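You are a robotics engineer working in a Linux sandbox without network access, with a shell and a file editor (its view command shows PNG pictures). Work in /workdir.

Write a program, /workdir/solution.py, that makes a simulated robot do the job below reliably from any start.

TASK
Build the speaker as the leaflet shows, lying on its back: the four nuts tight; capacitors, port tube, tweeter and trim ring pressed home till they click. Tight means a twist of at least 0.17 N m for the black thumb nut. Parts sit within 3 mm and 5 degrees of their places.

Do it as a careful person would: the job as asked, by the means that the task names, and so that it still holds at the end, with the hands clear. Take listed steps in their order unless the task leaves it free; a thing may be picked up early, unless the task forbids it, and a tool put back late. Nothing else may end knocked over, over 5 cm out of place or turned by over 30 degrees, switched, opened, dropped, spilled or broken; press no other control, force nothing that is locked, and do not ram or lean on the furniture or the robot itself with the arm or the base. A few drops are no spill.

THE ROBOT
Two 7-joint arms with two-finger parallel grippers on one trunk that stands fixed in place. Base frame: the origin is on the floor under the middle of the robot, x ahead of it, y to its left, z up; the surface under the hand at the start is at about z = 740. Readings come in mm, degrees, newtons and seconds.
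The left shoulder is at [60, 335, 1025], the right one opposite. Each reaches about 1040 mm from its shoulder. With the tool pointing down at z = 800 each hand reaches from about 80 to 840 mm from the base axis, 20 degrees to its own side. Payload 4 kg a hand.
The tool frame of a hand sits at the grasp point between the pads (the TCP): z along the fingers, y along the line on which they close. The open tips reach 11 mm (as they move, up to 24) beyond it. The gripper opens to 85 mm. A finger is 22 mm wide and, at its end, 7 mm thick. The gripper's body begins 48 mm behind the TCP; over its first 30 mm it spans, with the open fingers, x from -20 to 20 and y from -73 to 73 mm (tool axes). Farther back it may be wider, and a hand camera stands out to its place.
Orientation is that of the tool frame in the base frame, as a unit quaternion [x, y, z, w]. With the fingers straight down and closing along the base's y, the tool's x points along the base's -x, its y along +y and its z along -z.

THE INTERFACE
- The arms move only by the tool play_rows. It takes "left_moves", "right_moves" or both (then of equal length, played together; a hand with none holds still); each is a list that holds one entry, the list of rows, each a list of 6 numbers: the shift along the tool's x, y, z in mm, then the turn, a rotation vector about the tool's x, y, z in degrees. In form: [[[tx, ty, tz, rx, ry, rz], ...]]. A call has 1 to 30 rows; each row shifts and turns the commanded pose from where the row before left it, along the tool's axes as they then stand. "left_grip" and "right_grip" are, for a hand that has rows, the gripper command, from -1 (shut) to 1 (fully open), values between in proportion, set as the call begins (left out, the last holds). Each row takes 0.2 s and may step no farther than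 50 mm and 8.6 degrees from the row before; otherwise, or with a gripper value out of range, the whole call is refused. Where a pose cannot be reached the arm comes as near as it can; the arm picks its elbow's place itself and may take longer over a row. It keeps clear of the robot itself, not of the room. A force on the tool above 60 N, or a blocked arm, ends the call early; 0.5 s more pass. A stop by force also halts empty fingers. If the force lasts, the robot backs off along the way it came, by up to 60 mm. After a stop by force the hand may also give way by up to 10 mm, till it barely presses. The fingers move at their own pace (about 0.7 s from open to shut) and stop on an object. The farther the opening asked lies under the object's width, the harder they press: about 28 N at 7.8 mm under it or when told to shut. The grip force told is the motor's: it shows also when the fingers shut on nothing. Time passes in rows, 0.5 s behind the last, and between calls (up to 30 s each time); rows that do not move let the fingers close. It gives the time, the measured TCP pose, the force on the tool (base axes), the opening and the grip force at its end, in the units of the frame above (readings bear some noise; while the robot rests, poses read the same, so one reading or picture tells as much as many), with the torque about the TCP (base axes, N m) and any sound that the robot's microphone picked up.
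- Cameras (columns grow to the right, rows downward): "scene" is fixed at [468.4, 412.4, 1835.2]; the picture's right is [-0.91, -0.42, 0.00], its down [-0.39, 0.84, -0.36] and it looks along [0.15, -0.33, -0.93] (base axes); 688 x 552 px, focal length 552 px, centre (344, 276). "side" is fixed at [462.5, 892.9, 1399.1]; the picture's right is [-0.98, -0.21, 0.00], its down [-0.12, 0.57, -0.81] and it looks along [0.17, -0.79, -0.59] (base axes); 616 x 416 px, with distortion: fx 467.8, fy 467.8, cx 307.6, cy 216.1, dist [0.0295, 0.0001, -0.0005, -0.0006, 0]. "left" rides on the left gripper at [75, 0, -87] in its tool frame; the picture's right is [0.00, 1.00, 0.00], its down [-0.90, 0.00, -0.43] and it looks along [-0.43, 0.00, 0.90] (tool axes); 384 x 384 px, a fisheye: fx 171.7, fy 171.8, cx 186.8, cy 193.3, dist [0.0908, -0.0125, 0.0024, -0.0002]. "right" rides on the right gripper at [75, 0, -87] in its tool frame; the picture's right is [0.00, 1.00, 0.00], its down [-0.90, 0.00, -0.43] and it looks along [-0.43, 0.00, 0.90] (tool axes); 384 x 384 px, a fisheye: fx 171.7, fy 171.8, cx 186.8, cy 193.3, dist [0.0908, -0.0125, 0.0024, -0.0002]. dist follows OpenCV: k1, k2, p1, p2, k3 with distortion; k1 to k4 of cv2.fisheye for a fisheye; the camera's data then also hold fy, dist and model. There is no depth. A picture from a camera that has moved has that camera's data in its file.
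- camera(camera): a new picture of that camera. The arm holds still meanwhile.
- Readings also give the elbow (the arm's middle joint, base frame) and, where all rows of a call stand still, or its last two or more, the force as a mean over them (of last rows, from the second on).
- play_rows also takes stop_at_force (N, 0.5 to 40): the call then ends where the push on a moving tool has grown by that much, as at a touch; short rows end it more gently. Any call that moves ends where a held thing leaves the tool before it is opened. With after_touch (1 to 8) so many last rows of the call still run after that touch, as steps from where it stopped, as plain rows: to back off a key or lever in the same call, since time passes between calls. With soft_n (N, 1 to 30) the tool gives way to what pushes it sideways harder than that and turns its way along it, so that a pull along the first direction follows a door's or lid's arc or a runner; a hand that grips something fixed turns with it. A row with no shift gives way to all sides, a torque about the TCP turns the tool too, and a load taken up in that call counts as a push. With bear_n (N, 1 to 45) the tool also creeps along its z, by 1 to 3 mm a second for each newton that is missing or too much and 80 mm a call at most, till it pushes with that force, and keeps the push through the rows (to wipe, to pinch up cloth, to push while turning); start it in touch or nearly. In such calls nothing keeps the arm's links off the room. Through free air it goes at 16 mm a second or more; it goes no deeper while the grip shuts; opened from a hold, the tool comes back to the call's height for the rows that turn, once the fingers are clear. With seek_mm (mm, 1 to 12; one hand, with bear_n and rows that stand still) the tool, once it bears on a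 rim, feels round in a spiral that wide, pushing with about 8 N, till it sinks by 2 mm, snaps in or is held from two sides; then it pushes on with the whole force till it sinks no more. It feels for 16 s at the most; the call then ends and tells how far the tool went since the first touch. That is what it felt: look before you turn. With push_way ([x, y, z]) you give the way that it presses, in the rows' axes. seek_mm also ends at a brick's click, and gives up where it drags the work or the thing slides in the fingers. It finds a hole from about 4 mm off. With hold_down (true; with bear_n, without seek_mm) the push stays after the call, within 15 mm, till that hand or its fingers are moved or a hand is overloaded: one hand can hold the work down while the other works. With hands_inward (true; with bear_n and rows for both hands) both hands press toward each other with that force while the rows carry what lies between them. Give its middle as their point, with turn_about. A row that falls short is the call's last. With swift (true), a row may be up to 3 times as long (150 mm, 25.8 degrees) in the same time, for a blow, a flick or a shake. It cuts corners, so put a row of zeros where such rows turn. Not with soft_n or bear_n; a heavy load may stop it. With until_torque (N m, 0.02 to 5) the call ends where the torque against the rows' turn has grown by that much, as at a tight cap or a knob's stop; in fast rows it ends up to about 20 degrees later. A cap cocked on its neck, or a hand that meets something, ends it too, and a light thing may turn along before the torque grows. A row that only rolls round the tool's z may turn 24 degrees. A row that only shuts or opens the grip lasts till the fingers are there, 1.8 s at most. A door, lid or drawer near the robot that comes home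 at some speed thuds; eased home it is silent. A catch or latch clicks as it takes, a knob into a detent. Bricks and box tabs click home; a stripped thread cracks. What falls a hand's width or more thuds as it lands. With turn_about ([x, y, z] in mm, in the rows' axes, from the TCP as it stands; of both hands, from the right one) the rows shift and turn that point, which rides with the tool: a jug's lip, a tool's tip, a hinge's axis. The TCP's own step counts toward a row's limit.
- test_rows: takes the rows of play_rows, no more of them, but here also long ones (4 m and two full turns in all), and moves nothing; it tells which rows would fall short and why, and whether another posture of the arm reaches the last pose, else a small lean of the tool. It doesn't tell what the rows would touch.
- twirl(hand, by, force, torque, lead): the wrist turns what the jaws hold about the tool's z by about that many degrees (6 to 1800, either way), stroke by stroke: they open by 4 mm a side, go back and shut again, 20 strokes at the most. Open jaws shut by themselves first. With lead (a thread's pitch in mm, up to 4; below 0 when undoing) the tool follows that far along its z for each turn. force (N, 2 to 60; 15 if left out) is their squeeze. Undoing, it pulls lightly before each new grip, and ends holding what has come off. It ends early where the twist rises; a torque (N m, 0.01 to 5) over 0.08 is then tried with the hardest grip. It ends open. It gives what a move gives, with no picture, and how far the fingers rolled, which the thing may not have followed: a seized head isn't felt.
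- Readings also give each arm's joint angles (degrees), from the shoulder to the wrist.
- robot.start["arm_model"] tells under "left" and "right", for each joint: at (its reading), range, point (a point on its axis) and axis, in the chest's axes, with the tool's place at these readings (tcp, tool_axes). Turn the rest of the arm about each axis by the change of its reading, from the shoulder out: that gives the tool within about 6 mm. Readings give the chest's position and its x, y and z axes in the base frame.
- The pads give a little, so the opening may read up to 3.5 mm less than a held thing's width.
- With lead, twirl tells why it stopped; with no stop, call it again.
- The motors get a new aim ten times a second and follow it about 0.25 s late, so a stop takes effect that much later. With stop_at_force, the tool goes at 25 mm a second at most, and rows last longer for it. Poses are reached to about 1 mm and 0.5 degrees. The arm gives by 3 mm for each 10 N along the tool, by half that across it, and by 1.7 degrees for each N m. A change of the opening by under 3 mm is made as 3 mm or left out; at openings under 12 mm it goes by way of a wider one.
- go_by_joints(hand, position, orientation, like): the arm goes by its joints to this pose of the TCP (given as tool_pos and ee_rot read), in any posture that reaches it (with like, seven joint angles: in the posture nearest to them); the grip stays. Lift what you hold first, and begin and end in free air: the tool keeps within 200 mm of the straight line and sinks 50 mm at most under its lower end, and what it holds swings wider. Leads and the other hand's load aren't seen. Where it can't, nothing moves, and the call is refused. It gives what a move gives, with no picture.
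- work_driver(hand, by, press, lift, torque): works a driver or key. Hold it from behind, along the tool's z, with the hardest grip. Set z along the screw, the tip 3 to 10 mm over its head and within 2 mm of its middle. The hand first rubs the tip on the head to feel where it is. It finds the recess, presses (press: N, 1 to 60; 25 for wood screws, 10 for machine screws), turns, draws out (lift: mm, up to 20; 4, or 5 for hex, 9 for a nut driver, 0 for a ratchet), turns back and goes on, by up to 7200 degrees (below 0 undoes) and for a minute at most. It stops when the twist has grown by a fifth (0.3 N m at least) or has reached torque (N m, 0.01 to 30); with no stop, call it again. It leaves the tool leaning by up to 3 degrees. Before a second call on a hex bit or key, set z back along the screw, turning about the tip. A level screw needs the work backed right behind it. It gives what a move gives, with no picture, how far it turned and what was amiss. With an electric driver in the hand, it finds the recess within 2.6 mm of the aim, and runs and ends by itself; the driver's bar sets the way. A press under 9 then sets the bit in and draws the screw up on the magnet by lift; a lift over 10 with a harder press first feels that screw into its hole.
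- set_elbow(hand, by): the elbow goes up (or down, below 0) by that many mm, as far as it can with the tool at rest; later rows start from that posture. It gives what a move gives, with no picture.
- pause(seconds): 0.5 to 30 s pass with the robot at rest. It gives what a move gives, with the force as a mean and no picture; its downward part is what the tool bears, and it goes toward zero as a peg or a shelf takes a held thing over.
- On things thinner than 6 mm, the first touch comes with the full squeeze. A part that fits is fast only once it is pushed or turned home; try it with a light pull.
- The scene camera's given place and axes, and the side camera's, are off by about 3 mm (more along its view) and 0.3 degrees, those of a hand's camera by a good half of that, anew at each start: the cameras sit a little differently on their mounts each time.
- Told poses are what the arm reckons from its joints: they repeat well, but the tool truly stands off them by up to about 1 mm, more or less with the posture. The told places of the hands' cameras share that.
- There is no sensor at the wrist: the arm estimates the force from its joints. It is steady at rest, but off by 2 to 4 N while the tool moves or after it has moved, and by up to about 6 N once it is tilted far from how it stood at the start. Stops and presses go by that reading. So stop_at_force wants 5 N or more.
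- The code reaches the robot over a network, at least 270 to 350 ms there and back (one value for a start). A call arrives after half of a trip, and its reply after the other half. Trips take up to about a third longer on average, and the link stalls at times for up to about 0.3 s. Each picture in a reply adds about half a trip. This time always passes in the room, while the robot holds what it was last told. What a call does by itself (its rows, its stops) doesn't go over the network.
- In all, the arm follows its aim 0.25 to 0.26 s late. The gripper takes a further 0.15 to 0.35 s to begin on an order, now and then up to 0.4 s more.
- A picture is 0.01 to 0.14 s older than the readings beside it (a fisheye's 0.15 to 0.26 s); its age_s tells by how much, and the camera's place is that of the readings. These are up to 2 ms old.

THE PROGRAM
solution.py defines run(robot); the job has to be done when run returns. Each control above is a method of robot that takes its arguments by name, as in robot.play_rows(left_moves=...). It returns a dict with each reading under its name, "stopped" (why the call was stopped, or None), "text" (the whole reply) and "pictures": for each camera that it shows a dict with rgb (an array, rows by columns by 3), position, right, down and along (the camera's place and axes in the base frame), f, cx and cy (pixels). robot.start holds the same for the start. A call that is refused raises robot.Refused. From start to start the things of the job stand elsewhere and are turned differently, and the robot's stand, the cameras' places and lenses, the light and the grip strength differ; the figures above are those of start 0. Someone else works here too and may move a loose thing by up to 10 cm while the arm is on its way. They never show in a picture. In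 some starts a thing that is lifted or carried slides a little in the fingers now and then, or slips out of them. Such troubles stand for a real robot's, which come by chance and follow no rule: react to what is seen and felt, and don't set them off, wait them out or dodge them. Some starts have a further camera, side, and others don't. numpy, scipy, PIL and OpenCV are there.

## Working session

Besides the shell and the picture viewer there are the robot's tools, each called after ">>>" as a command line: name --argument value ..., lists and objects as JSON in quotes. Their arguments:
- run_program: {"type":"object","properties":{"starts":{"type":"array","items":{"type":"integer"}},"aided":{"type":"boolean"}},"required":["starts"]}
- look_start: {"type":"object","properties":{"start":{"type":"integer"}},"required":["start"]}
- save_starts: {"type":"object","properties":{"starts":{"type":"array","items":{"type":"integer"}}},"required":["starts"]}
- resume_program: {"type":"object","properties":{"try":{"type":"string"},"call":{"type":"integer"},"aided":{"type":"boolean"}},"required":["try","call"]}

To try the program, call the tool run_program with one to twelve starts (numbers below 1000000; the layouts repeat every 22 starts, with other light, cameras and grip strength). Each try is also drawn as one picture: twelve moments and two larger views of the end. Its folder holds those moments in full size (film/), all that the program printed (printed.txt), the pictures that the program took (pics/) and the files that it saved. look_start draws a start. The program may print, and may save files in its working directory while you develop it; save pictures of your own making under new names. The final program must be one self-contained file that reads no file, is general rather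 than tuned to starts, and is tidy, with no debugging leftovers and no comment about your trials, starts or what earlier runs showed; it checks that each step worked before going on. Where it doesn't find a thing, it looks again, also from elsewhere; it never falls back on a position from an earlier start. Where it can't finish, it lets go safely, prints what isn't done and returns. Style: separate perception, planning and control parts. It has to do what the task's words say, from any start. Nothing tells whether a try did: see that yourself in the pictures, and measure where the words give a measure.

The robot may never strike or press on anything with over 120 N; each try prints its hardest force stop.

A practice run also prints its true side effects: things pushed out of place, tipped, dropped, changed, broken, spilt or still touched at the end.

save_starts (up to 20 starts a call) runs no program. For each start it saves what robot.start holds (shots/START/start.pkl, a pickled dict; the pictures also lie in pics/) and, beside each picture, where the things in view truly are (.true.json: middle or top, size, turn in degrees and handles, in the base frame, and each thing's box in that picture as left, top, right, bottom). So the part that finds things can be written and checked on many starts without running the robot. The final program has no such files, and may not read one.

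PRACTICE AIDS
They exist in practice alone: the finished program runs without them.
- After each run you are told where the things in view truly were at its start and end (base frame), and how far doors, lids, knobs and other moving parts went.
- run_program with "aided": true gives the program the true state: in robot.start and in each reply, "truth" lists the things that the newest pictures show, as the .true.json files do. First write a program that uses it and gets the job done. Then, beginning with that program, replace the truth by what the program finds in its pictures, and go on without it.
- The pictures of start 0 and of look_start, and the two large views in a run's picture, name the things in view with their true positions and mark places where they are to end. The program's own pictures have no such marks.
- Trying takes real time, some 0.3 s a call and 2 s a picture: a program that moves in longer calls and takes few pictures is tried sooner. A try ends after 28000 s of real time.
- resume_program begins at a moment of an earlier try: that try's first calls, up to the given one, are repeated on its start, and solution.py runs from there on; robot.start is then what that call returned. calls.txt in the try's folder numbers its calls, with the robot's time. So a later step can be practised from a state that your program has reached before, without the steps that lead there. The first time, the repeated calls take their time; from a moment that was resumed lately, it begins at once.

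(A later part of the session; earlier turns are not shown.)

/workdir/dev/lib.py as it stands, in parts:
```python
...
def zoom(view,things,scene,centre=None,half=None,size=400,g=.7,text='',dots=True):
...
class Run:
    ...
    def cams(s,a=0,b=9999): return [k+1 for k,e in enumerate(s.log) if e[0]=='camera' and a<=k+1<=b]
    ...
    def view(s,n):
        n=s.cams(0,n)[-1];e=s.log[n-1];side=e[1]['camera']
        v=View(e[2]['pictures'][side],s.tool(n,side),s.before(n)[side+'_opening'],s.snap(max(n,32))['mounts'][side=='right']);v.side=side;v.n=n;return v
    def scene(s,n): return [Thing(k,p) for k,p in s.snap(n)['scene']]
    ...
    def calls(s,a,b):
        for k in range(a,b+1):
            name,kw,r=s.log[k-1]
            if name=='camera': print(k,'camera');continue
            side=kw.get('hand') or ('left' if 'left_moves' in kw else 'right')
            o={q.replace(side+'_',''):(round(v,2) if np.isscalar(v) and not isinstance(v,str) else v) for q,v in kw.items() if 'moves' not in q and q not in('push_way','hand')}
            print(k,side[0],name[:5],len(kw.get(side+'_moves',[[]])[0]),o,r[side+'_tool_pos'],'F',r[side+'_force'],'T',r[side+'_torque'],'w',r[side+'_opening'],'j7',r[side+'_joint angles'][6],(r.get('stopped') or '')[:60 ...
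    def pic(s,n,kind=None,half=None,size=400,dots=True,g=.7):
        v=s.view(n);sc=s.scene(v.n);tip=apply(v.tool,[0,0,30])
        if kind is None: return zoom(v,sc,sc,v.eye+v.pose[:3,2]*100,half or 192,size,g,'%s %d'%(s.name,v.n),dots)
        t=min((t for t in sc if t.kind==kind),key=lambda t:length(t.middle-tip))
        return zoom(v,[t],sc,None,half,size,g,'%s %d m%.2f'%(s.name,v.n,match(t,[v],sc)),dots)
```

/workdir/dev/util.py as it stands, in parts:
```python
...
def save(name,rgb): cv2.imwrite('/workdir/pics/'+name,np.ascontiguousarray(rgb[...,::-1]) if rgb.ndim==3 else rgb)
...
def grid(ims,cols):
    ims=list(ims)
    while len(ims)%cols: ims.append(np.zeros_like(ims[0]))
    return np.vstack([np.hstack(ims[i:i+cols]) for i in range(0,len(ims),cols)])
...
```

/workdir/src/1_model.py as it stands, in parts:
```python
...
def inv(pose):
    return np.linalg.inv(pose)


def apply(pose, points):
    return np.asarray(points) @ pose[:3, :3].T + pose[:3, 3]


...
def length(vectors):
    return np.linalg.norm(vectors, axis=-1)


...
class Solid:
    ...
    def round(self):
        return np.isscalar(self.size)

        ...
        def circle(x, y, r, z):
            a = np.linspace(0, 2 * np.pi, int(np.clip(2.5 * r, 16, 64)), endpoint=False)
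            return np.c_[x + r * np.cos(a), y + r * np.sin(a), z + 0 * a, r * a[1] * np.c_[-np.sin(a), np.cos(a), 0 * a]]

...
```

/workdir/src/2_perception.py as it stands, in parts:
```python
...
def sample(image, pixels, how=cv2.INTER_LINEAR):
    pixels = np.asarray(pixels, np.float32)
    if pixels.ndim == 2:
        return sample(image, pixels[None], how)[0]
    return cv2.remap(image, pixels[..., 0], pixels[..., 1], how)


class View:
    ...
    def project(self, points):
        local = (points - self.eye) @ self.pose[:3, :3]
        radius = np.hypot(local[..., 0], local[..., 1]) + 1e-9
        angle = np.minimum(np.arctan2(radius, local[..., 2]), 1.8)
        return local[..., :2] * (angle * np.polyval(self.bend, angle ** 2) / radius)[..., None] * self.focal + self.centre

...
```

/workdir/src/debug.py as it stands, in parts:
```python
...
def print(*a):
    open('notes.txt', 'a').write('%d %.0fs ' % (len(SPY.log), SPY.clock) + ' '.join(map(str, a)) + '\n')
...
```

>>> run_program --starts '[3,7,8,10,16,18]' --aided true

```text
start 3: the program ran to its end; ended at 516 s after 238 calls; force stops 0; side effects: none; picture: runs/013_start3/film.png
truly, at the start (base frame, mm): speaker cabinet middle [638.0, 67.0, 787.0], turned -91.0 degrees; crossover board middle [673.0, -153.0, 750.0], turned -85.0 degrees; copper coil middle [647.0, -281.0, 748.0], turned -93.0 degrees; damping pad middle [587.0, -138.0, 752.0], turned -80.0 degrees; damping pad middle [585.0, -265.0, 752.0], turned -83.0 degrees; cross brace middle [615.0, -375.0, 755.0], turned -121.0 degrees; dowel middle [523.0, -136.0, 759.0], turned -89.0 degrees; dowel middle [524.0, -176.0, 759.0], turned -89.0 degrees; dowel middle [524.0, -216.0, 759.0], turned -89.0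 degrees; dowel middle [525.0, -256.0, 759.0], turned -89.0 degrees; speaker baffle middle [639.0, 353.0, 760.0], turned -91.0 degrees; woofer middle [860.0, 271.0, 773.0], turned -123.0 degrees; yellow capacitor middle [695.0, -250.0, 752.0], turned -123.0 degrees; yellow capacitor middle [770.0, -303.0, 752.0], turned -71.0 degrees; black thumb nut middle [526.0, 440.0, 747.0], turned -90.0 degrees; black thumb nut middle [522.0, 399.0, 747.0], turned -85.0 degrees
truly, at the end (base frame, mm): speaker cabinet middle [639.0, 67.0, 787.0], turned -91.0 degrees; crossover board middle [639.0, 7.0, 763.0], turned -90.0 degrees; copper coil middle [640.0, 28.0, 764.0], turned -15.0 degrees; damping pad middle [613.0, 123.0, 761.0], turned -92.0 degrees; damping pad middle [667.0, 120.0, 761.0], turned -91.0 degrees; cross brace middle [640.0, 64.0, 795.0], turned -91.0 degrees; dowel middle [714.0, 140.0, 810.0], turned -46.0 degrees; dowel middle [569.0, 143.0, 810.0], turned -46.0 degrees; dowel middle [711.0, 15.0, 810.0], turned -49.0 degrees; dowel middle [566.0, 18.0, 810.0], turned -47.0 degrees; speaker baffle middle [639.0, 67.0, 821.0], turned -92.0 degrees; woofer middle [860.0, 271.0, 773.0], turned -123.0 degrees; black thumb nut middle [526.0, 440.0, 747.0], turned -90.0 degrees; black thumb nut middle [522.0, 399.0, 747.0], turned -85.0 degrees; black thumb nut middle [528.0, 316.0, 747.0], turned -92.0 degrees; black thumb nut middle [526.0, 221.0, 747.0], turned -85.0 degrees

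start 7: the program ran to its end; ended at 283 s after 139 calls; force stops 0; side effects: none; picture: runs/013_start7/film.png
truly, at the start (base frame, mm): speaker cabinet middle [636.0, 54.0, 787.0], turned -97.0 degrees; crossover board middle [697.0, -155.0, 750.0], turned -83.0 degrees; copper coil middle [685.0, -263.0, 748.0], turned -105.0 degrees; damping pad middle [610.0, -161.0, 752.0], turned -65.0 degrees; damping pad middle [610.0, -280.0, 752.0], turned -84.0 degrees; cross brace middle [588.0, -399.0, 755.0], turned -117.0 degrees; speaker baffle middle [649.0, 380.0, 760.0], turned -89.0 degrees; woofer middle [864.0, 215.0, 773.0], turned -92.0 degrees; yellow capacitor middle [738.0, -261.0, 752.0], turned -104.0 degrees; yellow capacitor middle [742.0, -366.0, 752.0], turned -63.0 degrees; black thumb nut middle [539.0, 462.0, 747.0], turned -88.0 degrees; black thumb nut middle [530.0, 396.0, 747.0], turned -90.0 degrees; black thumb nut middle [523.0, 332.0, 747.0], turned -102.0 degrees; black thumb nut middle [523.0, 249.0, 747.0], turned -78.0 degrees; trim ring middle [856.0, -198.0, 746.0], turned -89.0 degrees; tweeter middle [788.0, 473.0, 759.0], turned -96.0 degrees
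truly, at the end (base frame, mm): speaker cabinet middle [636.0, 54.0, 787.0], turned -97.0 degrees; crossover board middle [629.0, -6.0, 763.0], turned -97.0 degrees; copper coil middle [632.0, 16.0, 764.0], turned -36.0 degrees; damping pad middle [617.0, -165.0, 752.0], turned -67.0 degrees; damping pad middle [610.0, -280.0, 752.0], turned -84.0 degrees; cross brace middle [588.0, -399.0, 755.0], turned -117.0 degrees; dowel middle [542.0, -185.0, 759.0], turned -93.0 degrees; dowel middle [539.0, -225.0, 759.0], turned -93.0 degrees; dowel middle [537.0, -265.0, 759.0], turned -93.0 degrees; dowel middle [535.0, -305.0, 759.0], turned -93.0 degrees; speaker baffle middle [649.0, 380.0, 760.0], turned -89.0 degrees; woofer middle [864.0, 215.0, 773.0], turned -92.0 degrees; yellow capacitor middle [650.0, -16.0, 768.0], turned -66.0 degrees; yellow capacitor middle [606.0, -11.0, 768.0], turned -23.0 degrees; black thumb nut middle [539.0, 462.0, 747.0], turned -88.0 degrees; black thumb nut middle [530.0, 396.0, 747.0], turned -90.0 degrees

start 8: the program ran to its end; ended at 462 s after 222 calls; force stops 0; side effects: none; picture: runs/013_start8/film.png
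truly, at the start (base frame, mm): speaker cabinet middle [622.0, 26.0, 787.0], turned -90.0 degrees; crossover board middle [671.0, -178.0, 750.0], turned -90.0 degrees; copper coil middle [675.0, -256.0, 748.0], turned -104.0 degrees; damping pad middle [595.0, -160.0, 752.0], turned -87.0 degrees; damping pad middle [608.0, -308.0, 752.0], turned -79.0 degrees; cross brace middle [586.0, -388.0, 755.0], turned -79.0 degrees; dowel middle [542.0, -144.0, 759.0], turned -94.0 degrees; dowel middle [539.0, -184.0, 759.0], turned -94.0 degrees; dowel middle [536.0, -224.0, 759.0], turned -94.0 degrees; dowel middle [534.0, -264.0, 759.0], turned -94.0 degrees; speaker baffle middle [646.0, 344.0, 760.0], turned -88.0 degrees; woofer middle [844.0, 206.0, 773.0], turned -76.0 degrees; yellow capacitor middle [655.0, -298.0, 752.0], turned -86.0 degrees; yellow capacitor middle [724.0, -269.0, 752.0], turned -102.0 degrees; black thumb nut middle [528.0, 447.0, 747.0], turned -102.0 degrees; black thumb nut middle [530.0, 386.0, 747.0], turned -98.0 degrees
truly, at the end (base frame, mm): speaker cabinet middle [623.0, 29.0, 787.0], turned -90.0 degrees; crossover board middle [622.0, -31.0, 763.0], turned -90.0 degrees; copper coil middle [621.0, -9.0, 764.0], turned 2.0 degrees; damping pad middle [595.0, 84.0, 761.0], turned -90.0 degrees; damping pad middle [649.0, 88.0, 766.0], turned 90.0 degrees; cross brace middle [622.0, 27.0, 795.0], turned -90.0 degrees; dowel middle [695.0, 105.0, 810.0], turned -25.0 degrees; dowel middle [550.0, 104.0, 810.0], turned -45.0 degrees; dowel middle [695.0, -21.0, 810.0], turned -45.0 degrees; dowel middle [550.0, -21.0, 810.0], turned -47.0 degrees; speaker baffle middle [622.0, 29.0, 821.0], turned -90.0 degrees; woofer middle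 [844.0, 206.0, 773.0], turned -76.0 degrees; yellow capacitor middle [644.0, -38.0, 768.0], turned -86.0 degrees; black thumb nut middle [528.0, 447.0, 747.0], turned -102.0 degrees; black thumb nut middle [530.0, 386.0, 747.0], turned -98.0 degrees; black thumb nut middle [521.0, 324.0, 747.0], turned -88.0 degrees

start 10: the program ran to its end; ended at 482 s after 218 calls; force stops 0; side effects: none; picture: runs/013_start10/film.png
truly, at the start (base frame, mm): speaker cabinet middle [659.0, 39.0, 787.0], turned -96.0 degrees; crossover board middle [718.0, -167.0, 750.0], turned -100.0 degrees; copper coil middle [663.0, -314.0, 748.0], turned -105.0 degrees; damping pad middle [611.0, -163.0, 752.0], turned -85.0 degrees; damping pad middle [589.0, -297.0, 752.0], turned -95.0 degrees; cross brace middle [676.0, -407.0, 755.0], turned -80.0 degrees; dowel middle [536.0, -148.0, 759.0], turned -93.0 degrees; dowel middle [533.0, -188.0, 759.0], turned -93.0 degrees; dowel middle [531.0, -228.0, 759.0], turned -93.0 degrees; dowel middle [529.0, -268.0, 759.0], turned -93.0 degrees; speaker baffle middle [653.0, 362.0, 760.0], turned -87.0 degrees; woofer middle [859.0, 213.0, 773.0], turned -72.0 degrees; yellow capacitor middle [720.0, -281.0, 752.0], turned -116.0 degrees; yellow capacitor middle [683.0, -359.0, 752.0], turned -72.0 degrees; black thumb nut middle [528.0, 464.0, 747.0], turned -72.0 degrees; black thumb nut middle [522.0, 380.0, 747.0], turned -94.0 degrees
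truly, at the end (base frame, mm): speaker cabinet middle [661.0, 40.0, 787.0], turned -96.0 degrees; crossover board middle [653.0, -19.0, 763.0], turned -98.0 degrees; copper coil middle [656.0, 2.0, 764.0], turned -23.0 degrees; damping pad middle [641.0, 98.0, 761.0], turned -96.0 degrees; damping pad middle [694.0, 95.0, 766.0], turned -96.0 degrees; cross brace middle [661.0, 37.0, 795.0], turned -96.0 degrees; dowel middle [598.0, 123.0, 810.0], turned -52.0 degrees; dowel middle [728.0, -17.0, 810.0], turned -51.0 degrees; dowel middle [584.0, -1.0, 810.0], turned -51.0 degrees; speaker baffle middle [662.0, 41.0, 821.0], turned -96.0 degrees; woofer middle [859.0, 213.0, 773.0], turned -72.0 degrees; yellow capacitor middle [674.0, -30.0, 768.0], turned -79.0 degrees; yellow capacitor middle [630.0, -24.0, 768.0], turned -4.0 degrees; black thumb nut middle [528.0, 464.0, 747.0], turned -72.0 degrees; black thumb nut middle [522.0, 380.0, 747.0], turned -94.0 degrees; black thumb nut middle [532.0, 336.0, 747.0], turned -96.0 degrees

start 16: the program ran to its end; ended at 465 s after 217 calls; force stops 0; side effects: none; picture: runs/013_start16/film.png
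truly, at the start (base frame, mm): speaker cabinet middle [656.0, 73.0, 787.0], turned -90.0 degrees; crossover board middle [706.0, -160.0, 750.0], turned -90.0 degrees; copper coil middle [695.0, -250.0, 748.0], turned -78.0 degrees; damping pad middle [608.0, -130.0, 752.0], turned -95.0 degrees; damping pad middle [599.0, -276.0, 752.0], turned -70.0 degrees; cross brace middle [601.0, -406.0, 755.0], turned -104.0 degrees; dowel middle [524.0, -147.0, 759.0], turned -89.0 degrees; dowel middle [525.0, -187.0, 759.0], turned -89.0 degrees; dowel middle [525.0, -227.0, 759.0], turned -89.0 degrees; dowel middle [526.0, -267.0, 759.0], turned -89.0 degrees; speaker baffle middle [659.0, 359.0, 760.0], turned -93.0 degrees; woofer middle [823.0, 198.0, 773.0], turned -100.0 degrees; yellow capacitor middle [720.0, -309.0, 752.0], turned -79.0 degrees; yellow capacitor middle [789.0, -293.0, 752.0], turned -98.0 degrees; black thumb nut middle [524.0, 453.0, 747.0], turned -81.0 degrees; black thumb nut middle [519.0, 381.0, 747.0], turned -92.0 degrees
truly, at the end (base frame, mm): speaker cabinet middle [657.0, 73.0, 787.0], turned -90.0 degrees; crossover board middle [658.0, 13.0, 763.0], turned -89.0 degrees; copper coil middle [658.0, 35.0, 764.0], turned -14.0 degrees; damping pad middle [630.0, 128.0, 761.0], turned -90.0 degrees; damping pad middle [683.0, 130.0, 761.0], turned 90.0 degrees; cross brace middle [656.0, 70.0, 795.0], turned -89.0 degrees; dowel middle [729.0, 148.0, 810.0], turned -45.0 degrees; dowel middle [584.0, 147.0, 810.0], turned -44.0 degrees; dowel middle [730.0, 24.0, 810.0], turned -45.0 degrees; dowel middle [585.0, 22.0, 810.0], turned -16.0 degrees; speaker baffle middle [658.0, 74.0, 821.0], turned -90.0 degrees; woofer middle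 [823.0, 198.0, 773.0], turned -100.0 degrees; yellow capacitor middle [681.0, 6.0, 768.0], turned -33.0 degrees; yellow capacitor middle [637.0, 4.0, 768.0], turned -98.0 degrees; black thumb nut middle [524.0, 453.0, 747.0], turned -81.0 degrees; black thumb nut middle [519.0, 381.0, 747.0], turned -92.0 degrees

start 18: the program ran to its end; ended at 544 s after 251 calls; force stops 0; side effects: none; picture: runs/013_start18/film.png
truly, at the start (base frame, mm): speaker cabinet middle [641.0, 62.0, 787.0], turned -79.0 degrees; crossover board middle [697.0, -180.0, 750.0], turned -94.0 degrees; copper coil middle [647.0, -269.0, 748.0], turned -77.0 degrees; damping pad middle [605.0, -171.0, 752.0], turned -71.0 degrees; damping pad middle [595.0, -270.0, 752.0], turned -92.0 degrees; cross brace middle [610.0, -366.0, 755.0], turned -93.0 degrees; dowel middle [535.0, -163.0, 759.0], turned -90.0 degrees; dowel middle [535.0, -203.0, 759.0], turned -90.0 degrees; dowel middle [536.0, -243.0, 759.0], turned -90.0 degrees; dowel middle [536.0, -283.0, 759.0], turned -90.0 degrees; speaker baffle middle [652.0, 378.0, 760.0], turned -90.0 degrees; woofer middle [820.0, 221.0, 773.0], turned -82.0 degrees; yellow capacitor middle [776.0, -331.0, 752.0], turned -74.0 degrees; yellow capacitor middle [648.0, -411.0, 752.0], turned -58.0 degrees; black thumb nut middle [533.0, 444.0, 747.0], turned -100.0 degrees; black thumb nut middle [531.0, 391.0, 747.0], turned -83.0 degrees
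truly, at the end (base frame, mm): speaker cabinet middle [641.0, 62.0, 787.0], turned -79.0 degrees; crossover board middle [654.0, 4.0, 763.0], turned -77.0 degrees; copper coil middle [650.0, 25.0, 764.0], turned 10.0 degrees; damping pad middle [604.0, 111.0, 761.0], turned -79.0 degrees; damping pad middle [656.0, 122.0, 765.0], turned -79.0 degrees; cross brace middle [642.0, 60.0, 795.0], turned -79.0 degrees; dowel middle [697.0, 150.0, 810.0], turned -34.0 degrees; dowel middle [555.0, 122.0, 810.0], turned -35.0 degrees; dowel middle [722.0, 27.0, 810.0], turned -34.0 degrees; dowel middle [579.0, -1.0, 810.0], turned -78.0 degrees; speaker baffle middle [641.0, 62.0, 821.0], turned -79.0 degrees; woofer middle [820.0, 221.0, 773.0], turned -82.0 degrees; yellow capacitor middle [677.0, 1.0, 768.0], turned -80.0 degrees; yellow capacitor middle [634.0, -9.0, 768.0], turned 59.0 degrees; black thumb nut middle [533.0, 444.0, 747.0], turned -100.0 degrees; black thumb nut middle [531.0, 391.0, 747.0], turned -83.0 degrees
```

```bash
cd /workdir; cat > dev/notes.sh <<'E'
#!/bin/bash
# notes.sh RUN [pattern to drop]
for d in /workdir/runs/$1*; do echo "== $(basename $d)"; grep -v -E "${2:- gap | sight | seated | twirl }" $d/notes.txt | grep -v -E "^ +(File|~|\^)|^$" | sed -E 's/ [0-9]+s +/ /; s/^[0-9]+ STEP ([0-9]+) .*/#\1/' | tr '\n' ';' | cut -c1-${3:-900}; echo; done
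E
chmod +x dev/notes.sh; dev/notes.sh 013
```

```text
== 013_start10
#0;#1;#2;#3;#4;100 press pad -2.1 [ 0.9 -0.4 -7.8] False;#5;109 slid pad 0.12 0.3 [-1.2 -6.3 -7.7] [-19.8   2.3  -2. ];#6;#7;#8;#9;#10;#11;186 SETBACK the cabinet is not where it was;193 found cabinet 0.27 [819.  26. 788.] was [662.  41. 788.];217 found cabinet 0.25 [632. 107. 788.] was [662.  41. 788.];217 Stopped: the cabinet cannot be found. Not done: baffle, nut, nut, nut, nut, tweeter, port, woofer, ring;218 END real 820 cpu 38;

== 013_start16
#0;#1;#2;#3;#4;100 press pad -1.1 [ 0.5  0.  -8.2] False;#5;109 slid pad 0.17 0.37 [-0.3 -4.2 -5.2] [-12.    0.   -1.6];#6;#7;#8;#9;#10;#11;185 SETBACK the cabinet is not where it was;192 found cabinet 0.24 [634.  92. 788.] was [658.  73. 788.];216 found cabinet 0.26 [624.  11. 788.] was [658.  73. 788.];216 Stopped: the cabinet cannot be found. Not done: baffle, nut, nut, nut, nut, tweeter, port, woofer, ring;217 END real 771 cpu 38;

== 013_start18
#0;#1;#2;#3;#4;100 press pad -1.5 [ 0.3 -0.1 -7.7] False;#5;109 slid pad 0.15 0.39 [ 0.3 -4.9 -6. ] [-14.5  -2.6  -1.8];#6;139 SETBACK the brace would not go in;#7;#8;#9;#10;206 press dowel 0.2 [ 0.4  0.6 -0. ] False;#11;219 SETBACK the cabinet is not where it was;226 found cabinet 0.25 [809.  33. 788.] was [640.  62. 788.];250 found cabinet 0.24 [591. 115. 788.] was [640.  62. 788.];250 Stopped: the cabinet cannot be found. Not done: baffle, nut, nut, nut, nut, tweeter, port, woofer, ring;251 END real 902 cpu 40;

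== 013_start3
#0;#1;#2;#3;#4;102 press pad -1.4 [ 0.2 -0.3 -7.9] False;#5;111 slid pad 0.12 0.34 [-0.4 -2.6 -4.6] [-14.5   0.5  -1.2];#6;#7;#8;#9;#10;#11;188 SLIPPED OUT;188 SETBACK the baffle is not where it was;195 found baffle 0.94 [636. 357. 760.] was [638. 351. 847.];206 SETBACK the cabinet is not where it was;213 found cabinet 0.27 [481.  85. 788.] was [639.  68. 788.];237 found cabinet 0.24 [796.  78. 788.] was [639.  68. 788.];237 Stopped: the cabinet cannot be found. Not done: baffle, nut, nut, nut, nut, tweeter, port, woofer, ring;238 END real 778 cpu 42;

== 013_start7
#0;#1;#2;#3;#4;89 SETBACK the fingers did not get the pad;96 SETBACK the fingers did not get the pad;103 SETBACK the fingers did not get the pad;110 SETBACK the fingers did not get the pad;117 SETBACK the fingers did not get the pad;124 SETBACK the fingers did not get the pad;131 SETBACK the fingers did not get the pad;138 SETBACK the fingers did not get the pad;138 Stopped: the fingers did not get the pad. Not done: pad, pad, brace, dowel, dowel, dowel, dowel, baffle, nut, nut, nut, nut, tweeter, port, woofer, ring;139 END real 485 cpu 22;

== 013_start8
#0;#1;#2;#3;#4;99 press pad -1.6 [-0.4 -0.2 -7.7] False;#5;107 slid pad 0.11 0.32 [-0.4 -6.6 -7.9] [-19.9   0.1  -1.4];119 press pad 4.0 [ 0.5  0.1 -3.9] False;#6;#7;#8;#9;#10;#11;190 SETBACK the cabinet is not where it was;197 found cabinet 0.29 [990. -61. 788.] was [621.  30. 788.];221 found cabinet 0.18 [ 970. -105.  788.] was [621.  30. 788.];221 Stopped: the cabinet cannot be found. Not done: baffle, nut, nut, nut, nut, tweeter, port, woofer, ring;222 END real 726 cpu 39;
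```

```bash
cd /workdir/dev; for n in 3 8 10 16 18; do awk '/STEP (6|11) /{p=1} /STEP (7|12) |found cab/{p=0} p' ../runs/013_start$n/notes.txt | cut -d' ' -f1,3- | sed -E 's/ +/ /g; s/gap/g/' | tr '\n' ';' | cut -c1-700; echo; done; cat > a.py <<'E'
from lib import *
R={n:Run('013_start%d'%n) for n in (3,7,8,10,16,18)}
for n,r in R.items(): print(n,[ (e[2][s+'_opening'],e[2][s+'_grasp_force']) for e in r.log[80:125] for s in('left','right') if e[1].get(s+'_grip')==-1][:3])
R[3].calls(186,189)
save('a.png',grid([R[10].pic(109,'pad',None,300),R[10].pic(92,'pad',None,300),R[10].pic(96,'pad',None,300),R[10].pic(114,'pad',None,300),R[16].pic(114,'pad',None,300),R[18].pic(121,None,130,300),R[18].pic(128,None,130,300),R[18].pic(134,None,130,300)],4))
E
python3 a.py
```

```text
117 STEP 6 brace;119 sight brace 0.63 [ 0.8 -0.2];125 g 26.2 [-0.4 0.1];126 g 25.6 [-0. -0.];127 g 25.7 [-0.2 0.1];128 g 9.7 [-0.4 -0.6];131 g 25.4 [-0.3 0. ];132 g 25.4 [-0.2 0.2];133 g 24.1 [0.4 0.3];134 g 1.0 [0.4 0. ];137 seated brace 0.88 [-0.5 0.1];182 STEP 11 baffle;184 sight baffle 0.56 [-0.3 -1.1];188 SLIPPED OUT;188 SETBACK the baffle is not where it was;195 found baffle 0.94 [636. 357. 760.] was [638. 351. 847.];197 sight baffle 0.57 [0.1 0. ];203 g 0.3 [ 0.2 -0.3];206 SETBACK the cabinet is not where it was;

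120 STEP 6 brace;123 sight brace 0.64 [ 0.4 -0.5];129 g -0.3 [-0.2 -0.3];132 seated brace 0.91 [-0.3 -0.9];178 STEP 11 baffle;180 sight baffle 0.58 [ 0.3 -0.2];186 g 20.4 [-0.5 0.1];187 g 0.4 [ 0.3 -1. ];190 SETBACK the cabinet is not where it was;

115 STEP 6 brace;117 sight brace 0.63 [ 0.1 -0.4];123 g 25.4 [-0.3 -0.6];124 g 3.9 [ 0.6 -0.4];125 g 0.1 [ 0.4 -0.2];128 seated brace 0.87 [-0.1 0.2];173 STEP 11 baffle;175 sight baffle 0.6 [-0.2 -0.2];181 g 20.5 [1.3 0.1];182 g 5.1 [ 0.1 -0.1];183 g 0.5 [ 0.7 -0.3];186 SETBACK the cabinet is not where it was;

115 STEP 6 brace;117 sight brace 0.61 [ 0. -0.2];123 g 0.1 [-0.6 0.3];126 seated brace 0.89 [-0.2 -0.6];172 STEP 11 baffle;174 sight baffle 0.57 [-0.6 -0.5];180 g 20.2 [-0. -0.];181 g 9.7 [-0.5 0.6];182 g 0.5 [-0.4 -0.5];185 SETBACK the cabinet is not where it was;

115 STEP 6 brace;117 sight brace 0.61 [-0.4 -0.6];123 g 29.9 [0.1 0. ];124 g 29.6 [0.1 0.4];125 g 29.5 [0. 0.6];126 g 29.4 [0.1 0.3];129 g 29.4 [0.4 0.4];130 g 12.8 [0.4 0.1];131 g 3.9 [ 0.7 -0.4];132 g 3.9 [ 0.7 -0.1];135 g 38.5 [1.2 0.1];136 g 38.4 [0.7 0.3];137 g 23.6 [0.3 0. ];138 g 7.5 [ 0.4 -0.3];139 SETBACK the brace would not go in;147 sight brace 0.62 [1.4 0.8];153 g -0.0 [0.6 0.1];156 seated brace 0.87 [-0.4 0.4];207 STEP 11 baffle;210 sight baffle 0.57 [-0.5 -0.5];216 g 0.8 [ 0.6 -0.4];219 SETBACK the cabinet is not where it was;

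3 [(17.9, 31.2), (17.9, 30.7), (12.0, 31.2)]
7 [(17.2, 43.9), (17.2, 43.5), (17.2, 43.7)]
8 [(17.5, 35.3), (17.5, 39.6)]
10 [(17.6, 37.1), (17.6, 37.2), (12.0, 36.8)]
16 [(18.1, 35.9), (17.6, 35.6), (11.9, 35.7)]
18 [(17.7, 35.8), (17.7, 39.4), (12.0, 39.6)]
186 l play_ 5 {'stop_at_force': 7} [638.2, 347.0, 777.7] F [-0.5, -0.7, -1.2] T [0.14, 0.05, 0.07] w 50.8 j7 14.8  
187 l play_ 1 {'grip': -1.0} [638.6, 346.8, 778.2] F [-0.3, -1.6, -0.9] T [0.54, -0.17, -0.01] w 36.8 j7 14.8  
188 l play_ 17 {} [638.3, 344.9, 865.1] F [1.6, -0.5, -0.9] T [0.17, 0.26, 0.06] w 18.9 j7 12.6 stopped in row 5 (left hand): the held thing left the tool;  
189 l play_ 3 {} [639.1, 344.5, 910.4] F [0.7, -1.3, -2.2] T [0.2, 0.03, 0.06] w 0.0 j7 11.7  
```

View /workdir/pics/a.png

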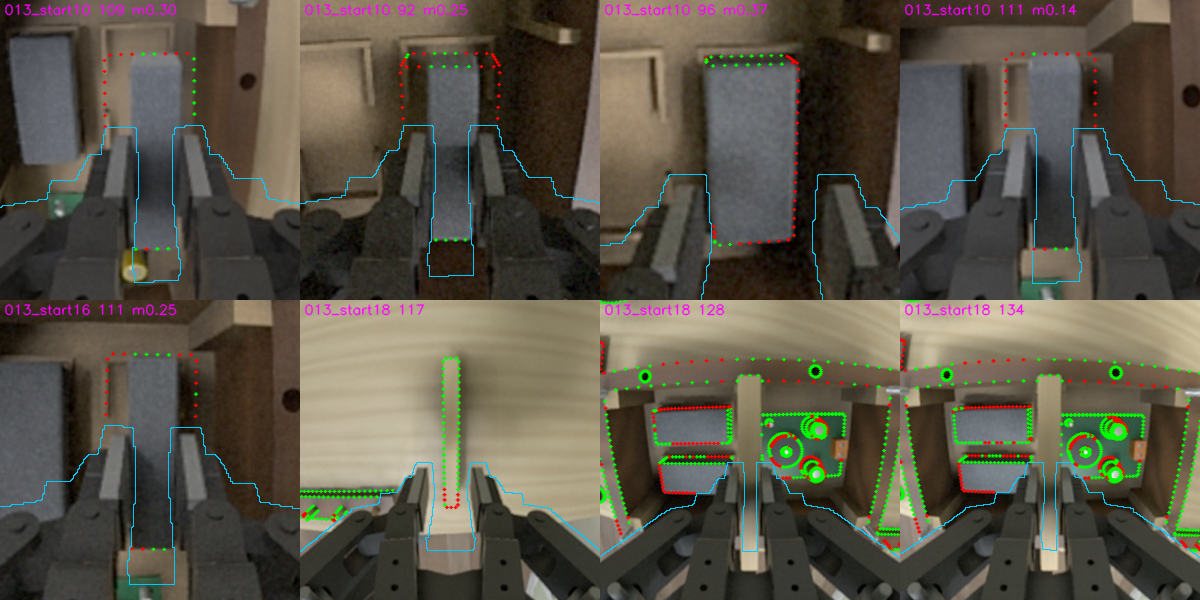

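```bash
cd /workdir/dev; cat > a.py <<'E'
from lib import *
ims=[]
best=[]
for n in (3,8,10,16,18):
    r=Run('013_start%d'%n)
    for c in r.cams(14,170):
        sc=r.scene(c);e=r.log[c-1];p=e[2]['pictures'][e[1]['camera']]
        if len(sc)<1: continue
        eye=apply(inv(r.scene(max(c,31))[0].pose),p['position'])
        for s in (1,-1):
            d=eye-[2.8,57*s,60]
            if d[1]*s<-8 and length(d)<150: best.append((length(d),n,c,s,d))
best.sort(key=lambda b:b[0]);seen=[]
for L,n,c,s,d in best:
    if any(length(d-q)<25 for q in seen): continue
    r=Run('013_start%d'%n);v=r.view(c);cab=r.scene(max(c,31))[0];P=apply(cab.pose,[2.8,57*s,55])
    if sample(v.free,v.project(P[None]))[0]<.9: continue
    seen.append(d);half=36*172/L;im=zoom(v,[],[],P,half,400,.5,'%d %d %s'%(n,c,d.round()));cc=v.project(P)
    for z,col in((40,(0,255,0)),(66,(255,0,0)),(70,(0,0,255))):
        for x in(-9.6,-6.6,6.6,9.6):
            for y in (49,65):
                u=(v.project(apply(cab.pose,[2.8+x,y*s,z]))-cc)*200/half+200;cv2.circle(im,(int(u[0]),int(u[1])),2,col,-1)
    ims.append(im)
    if len(ims)==6:break
save('a.png',grid(ims,3))
E
python3 a.py
```

```text
(no output)
```

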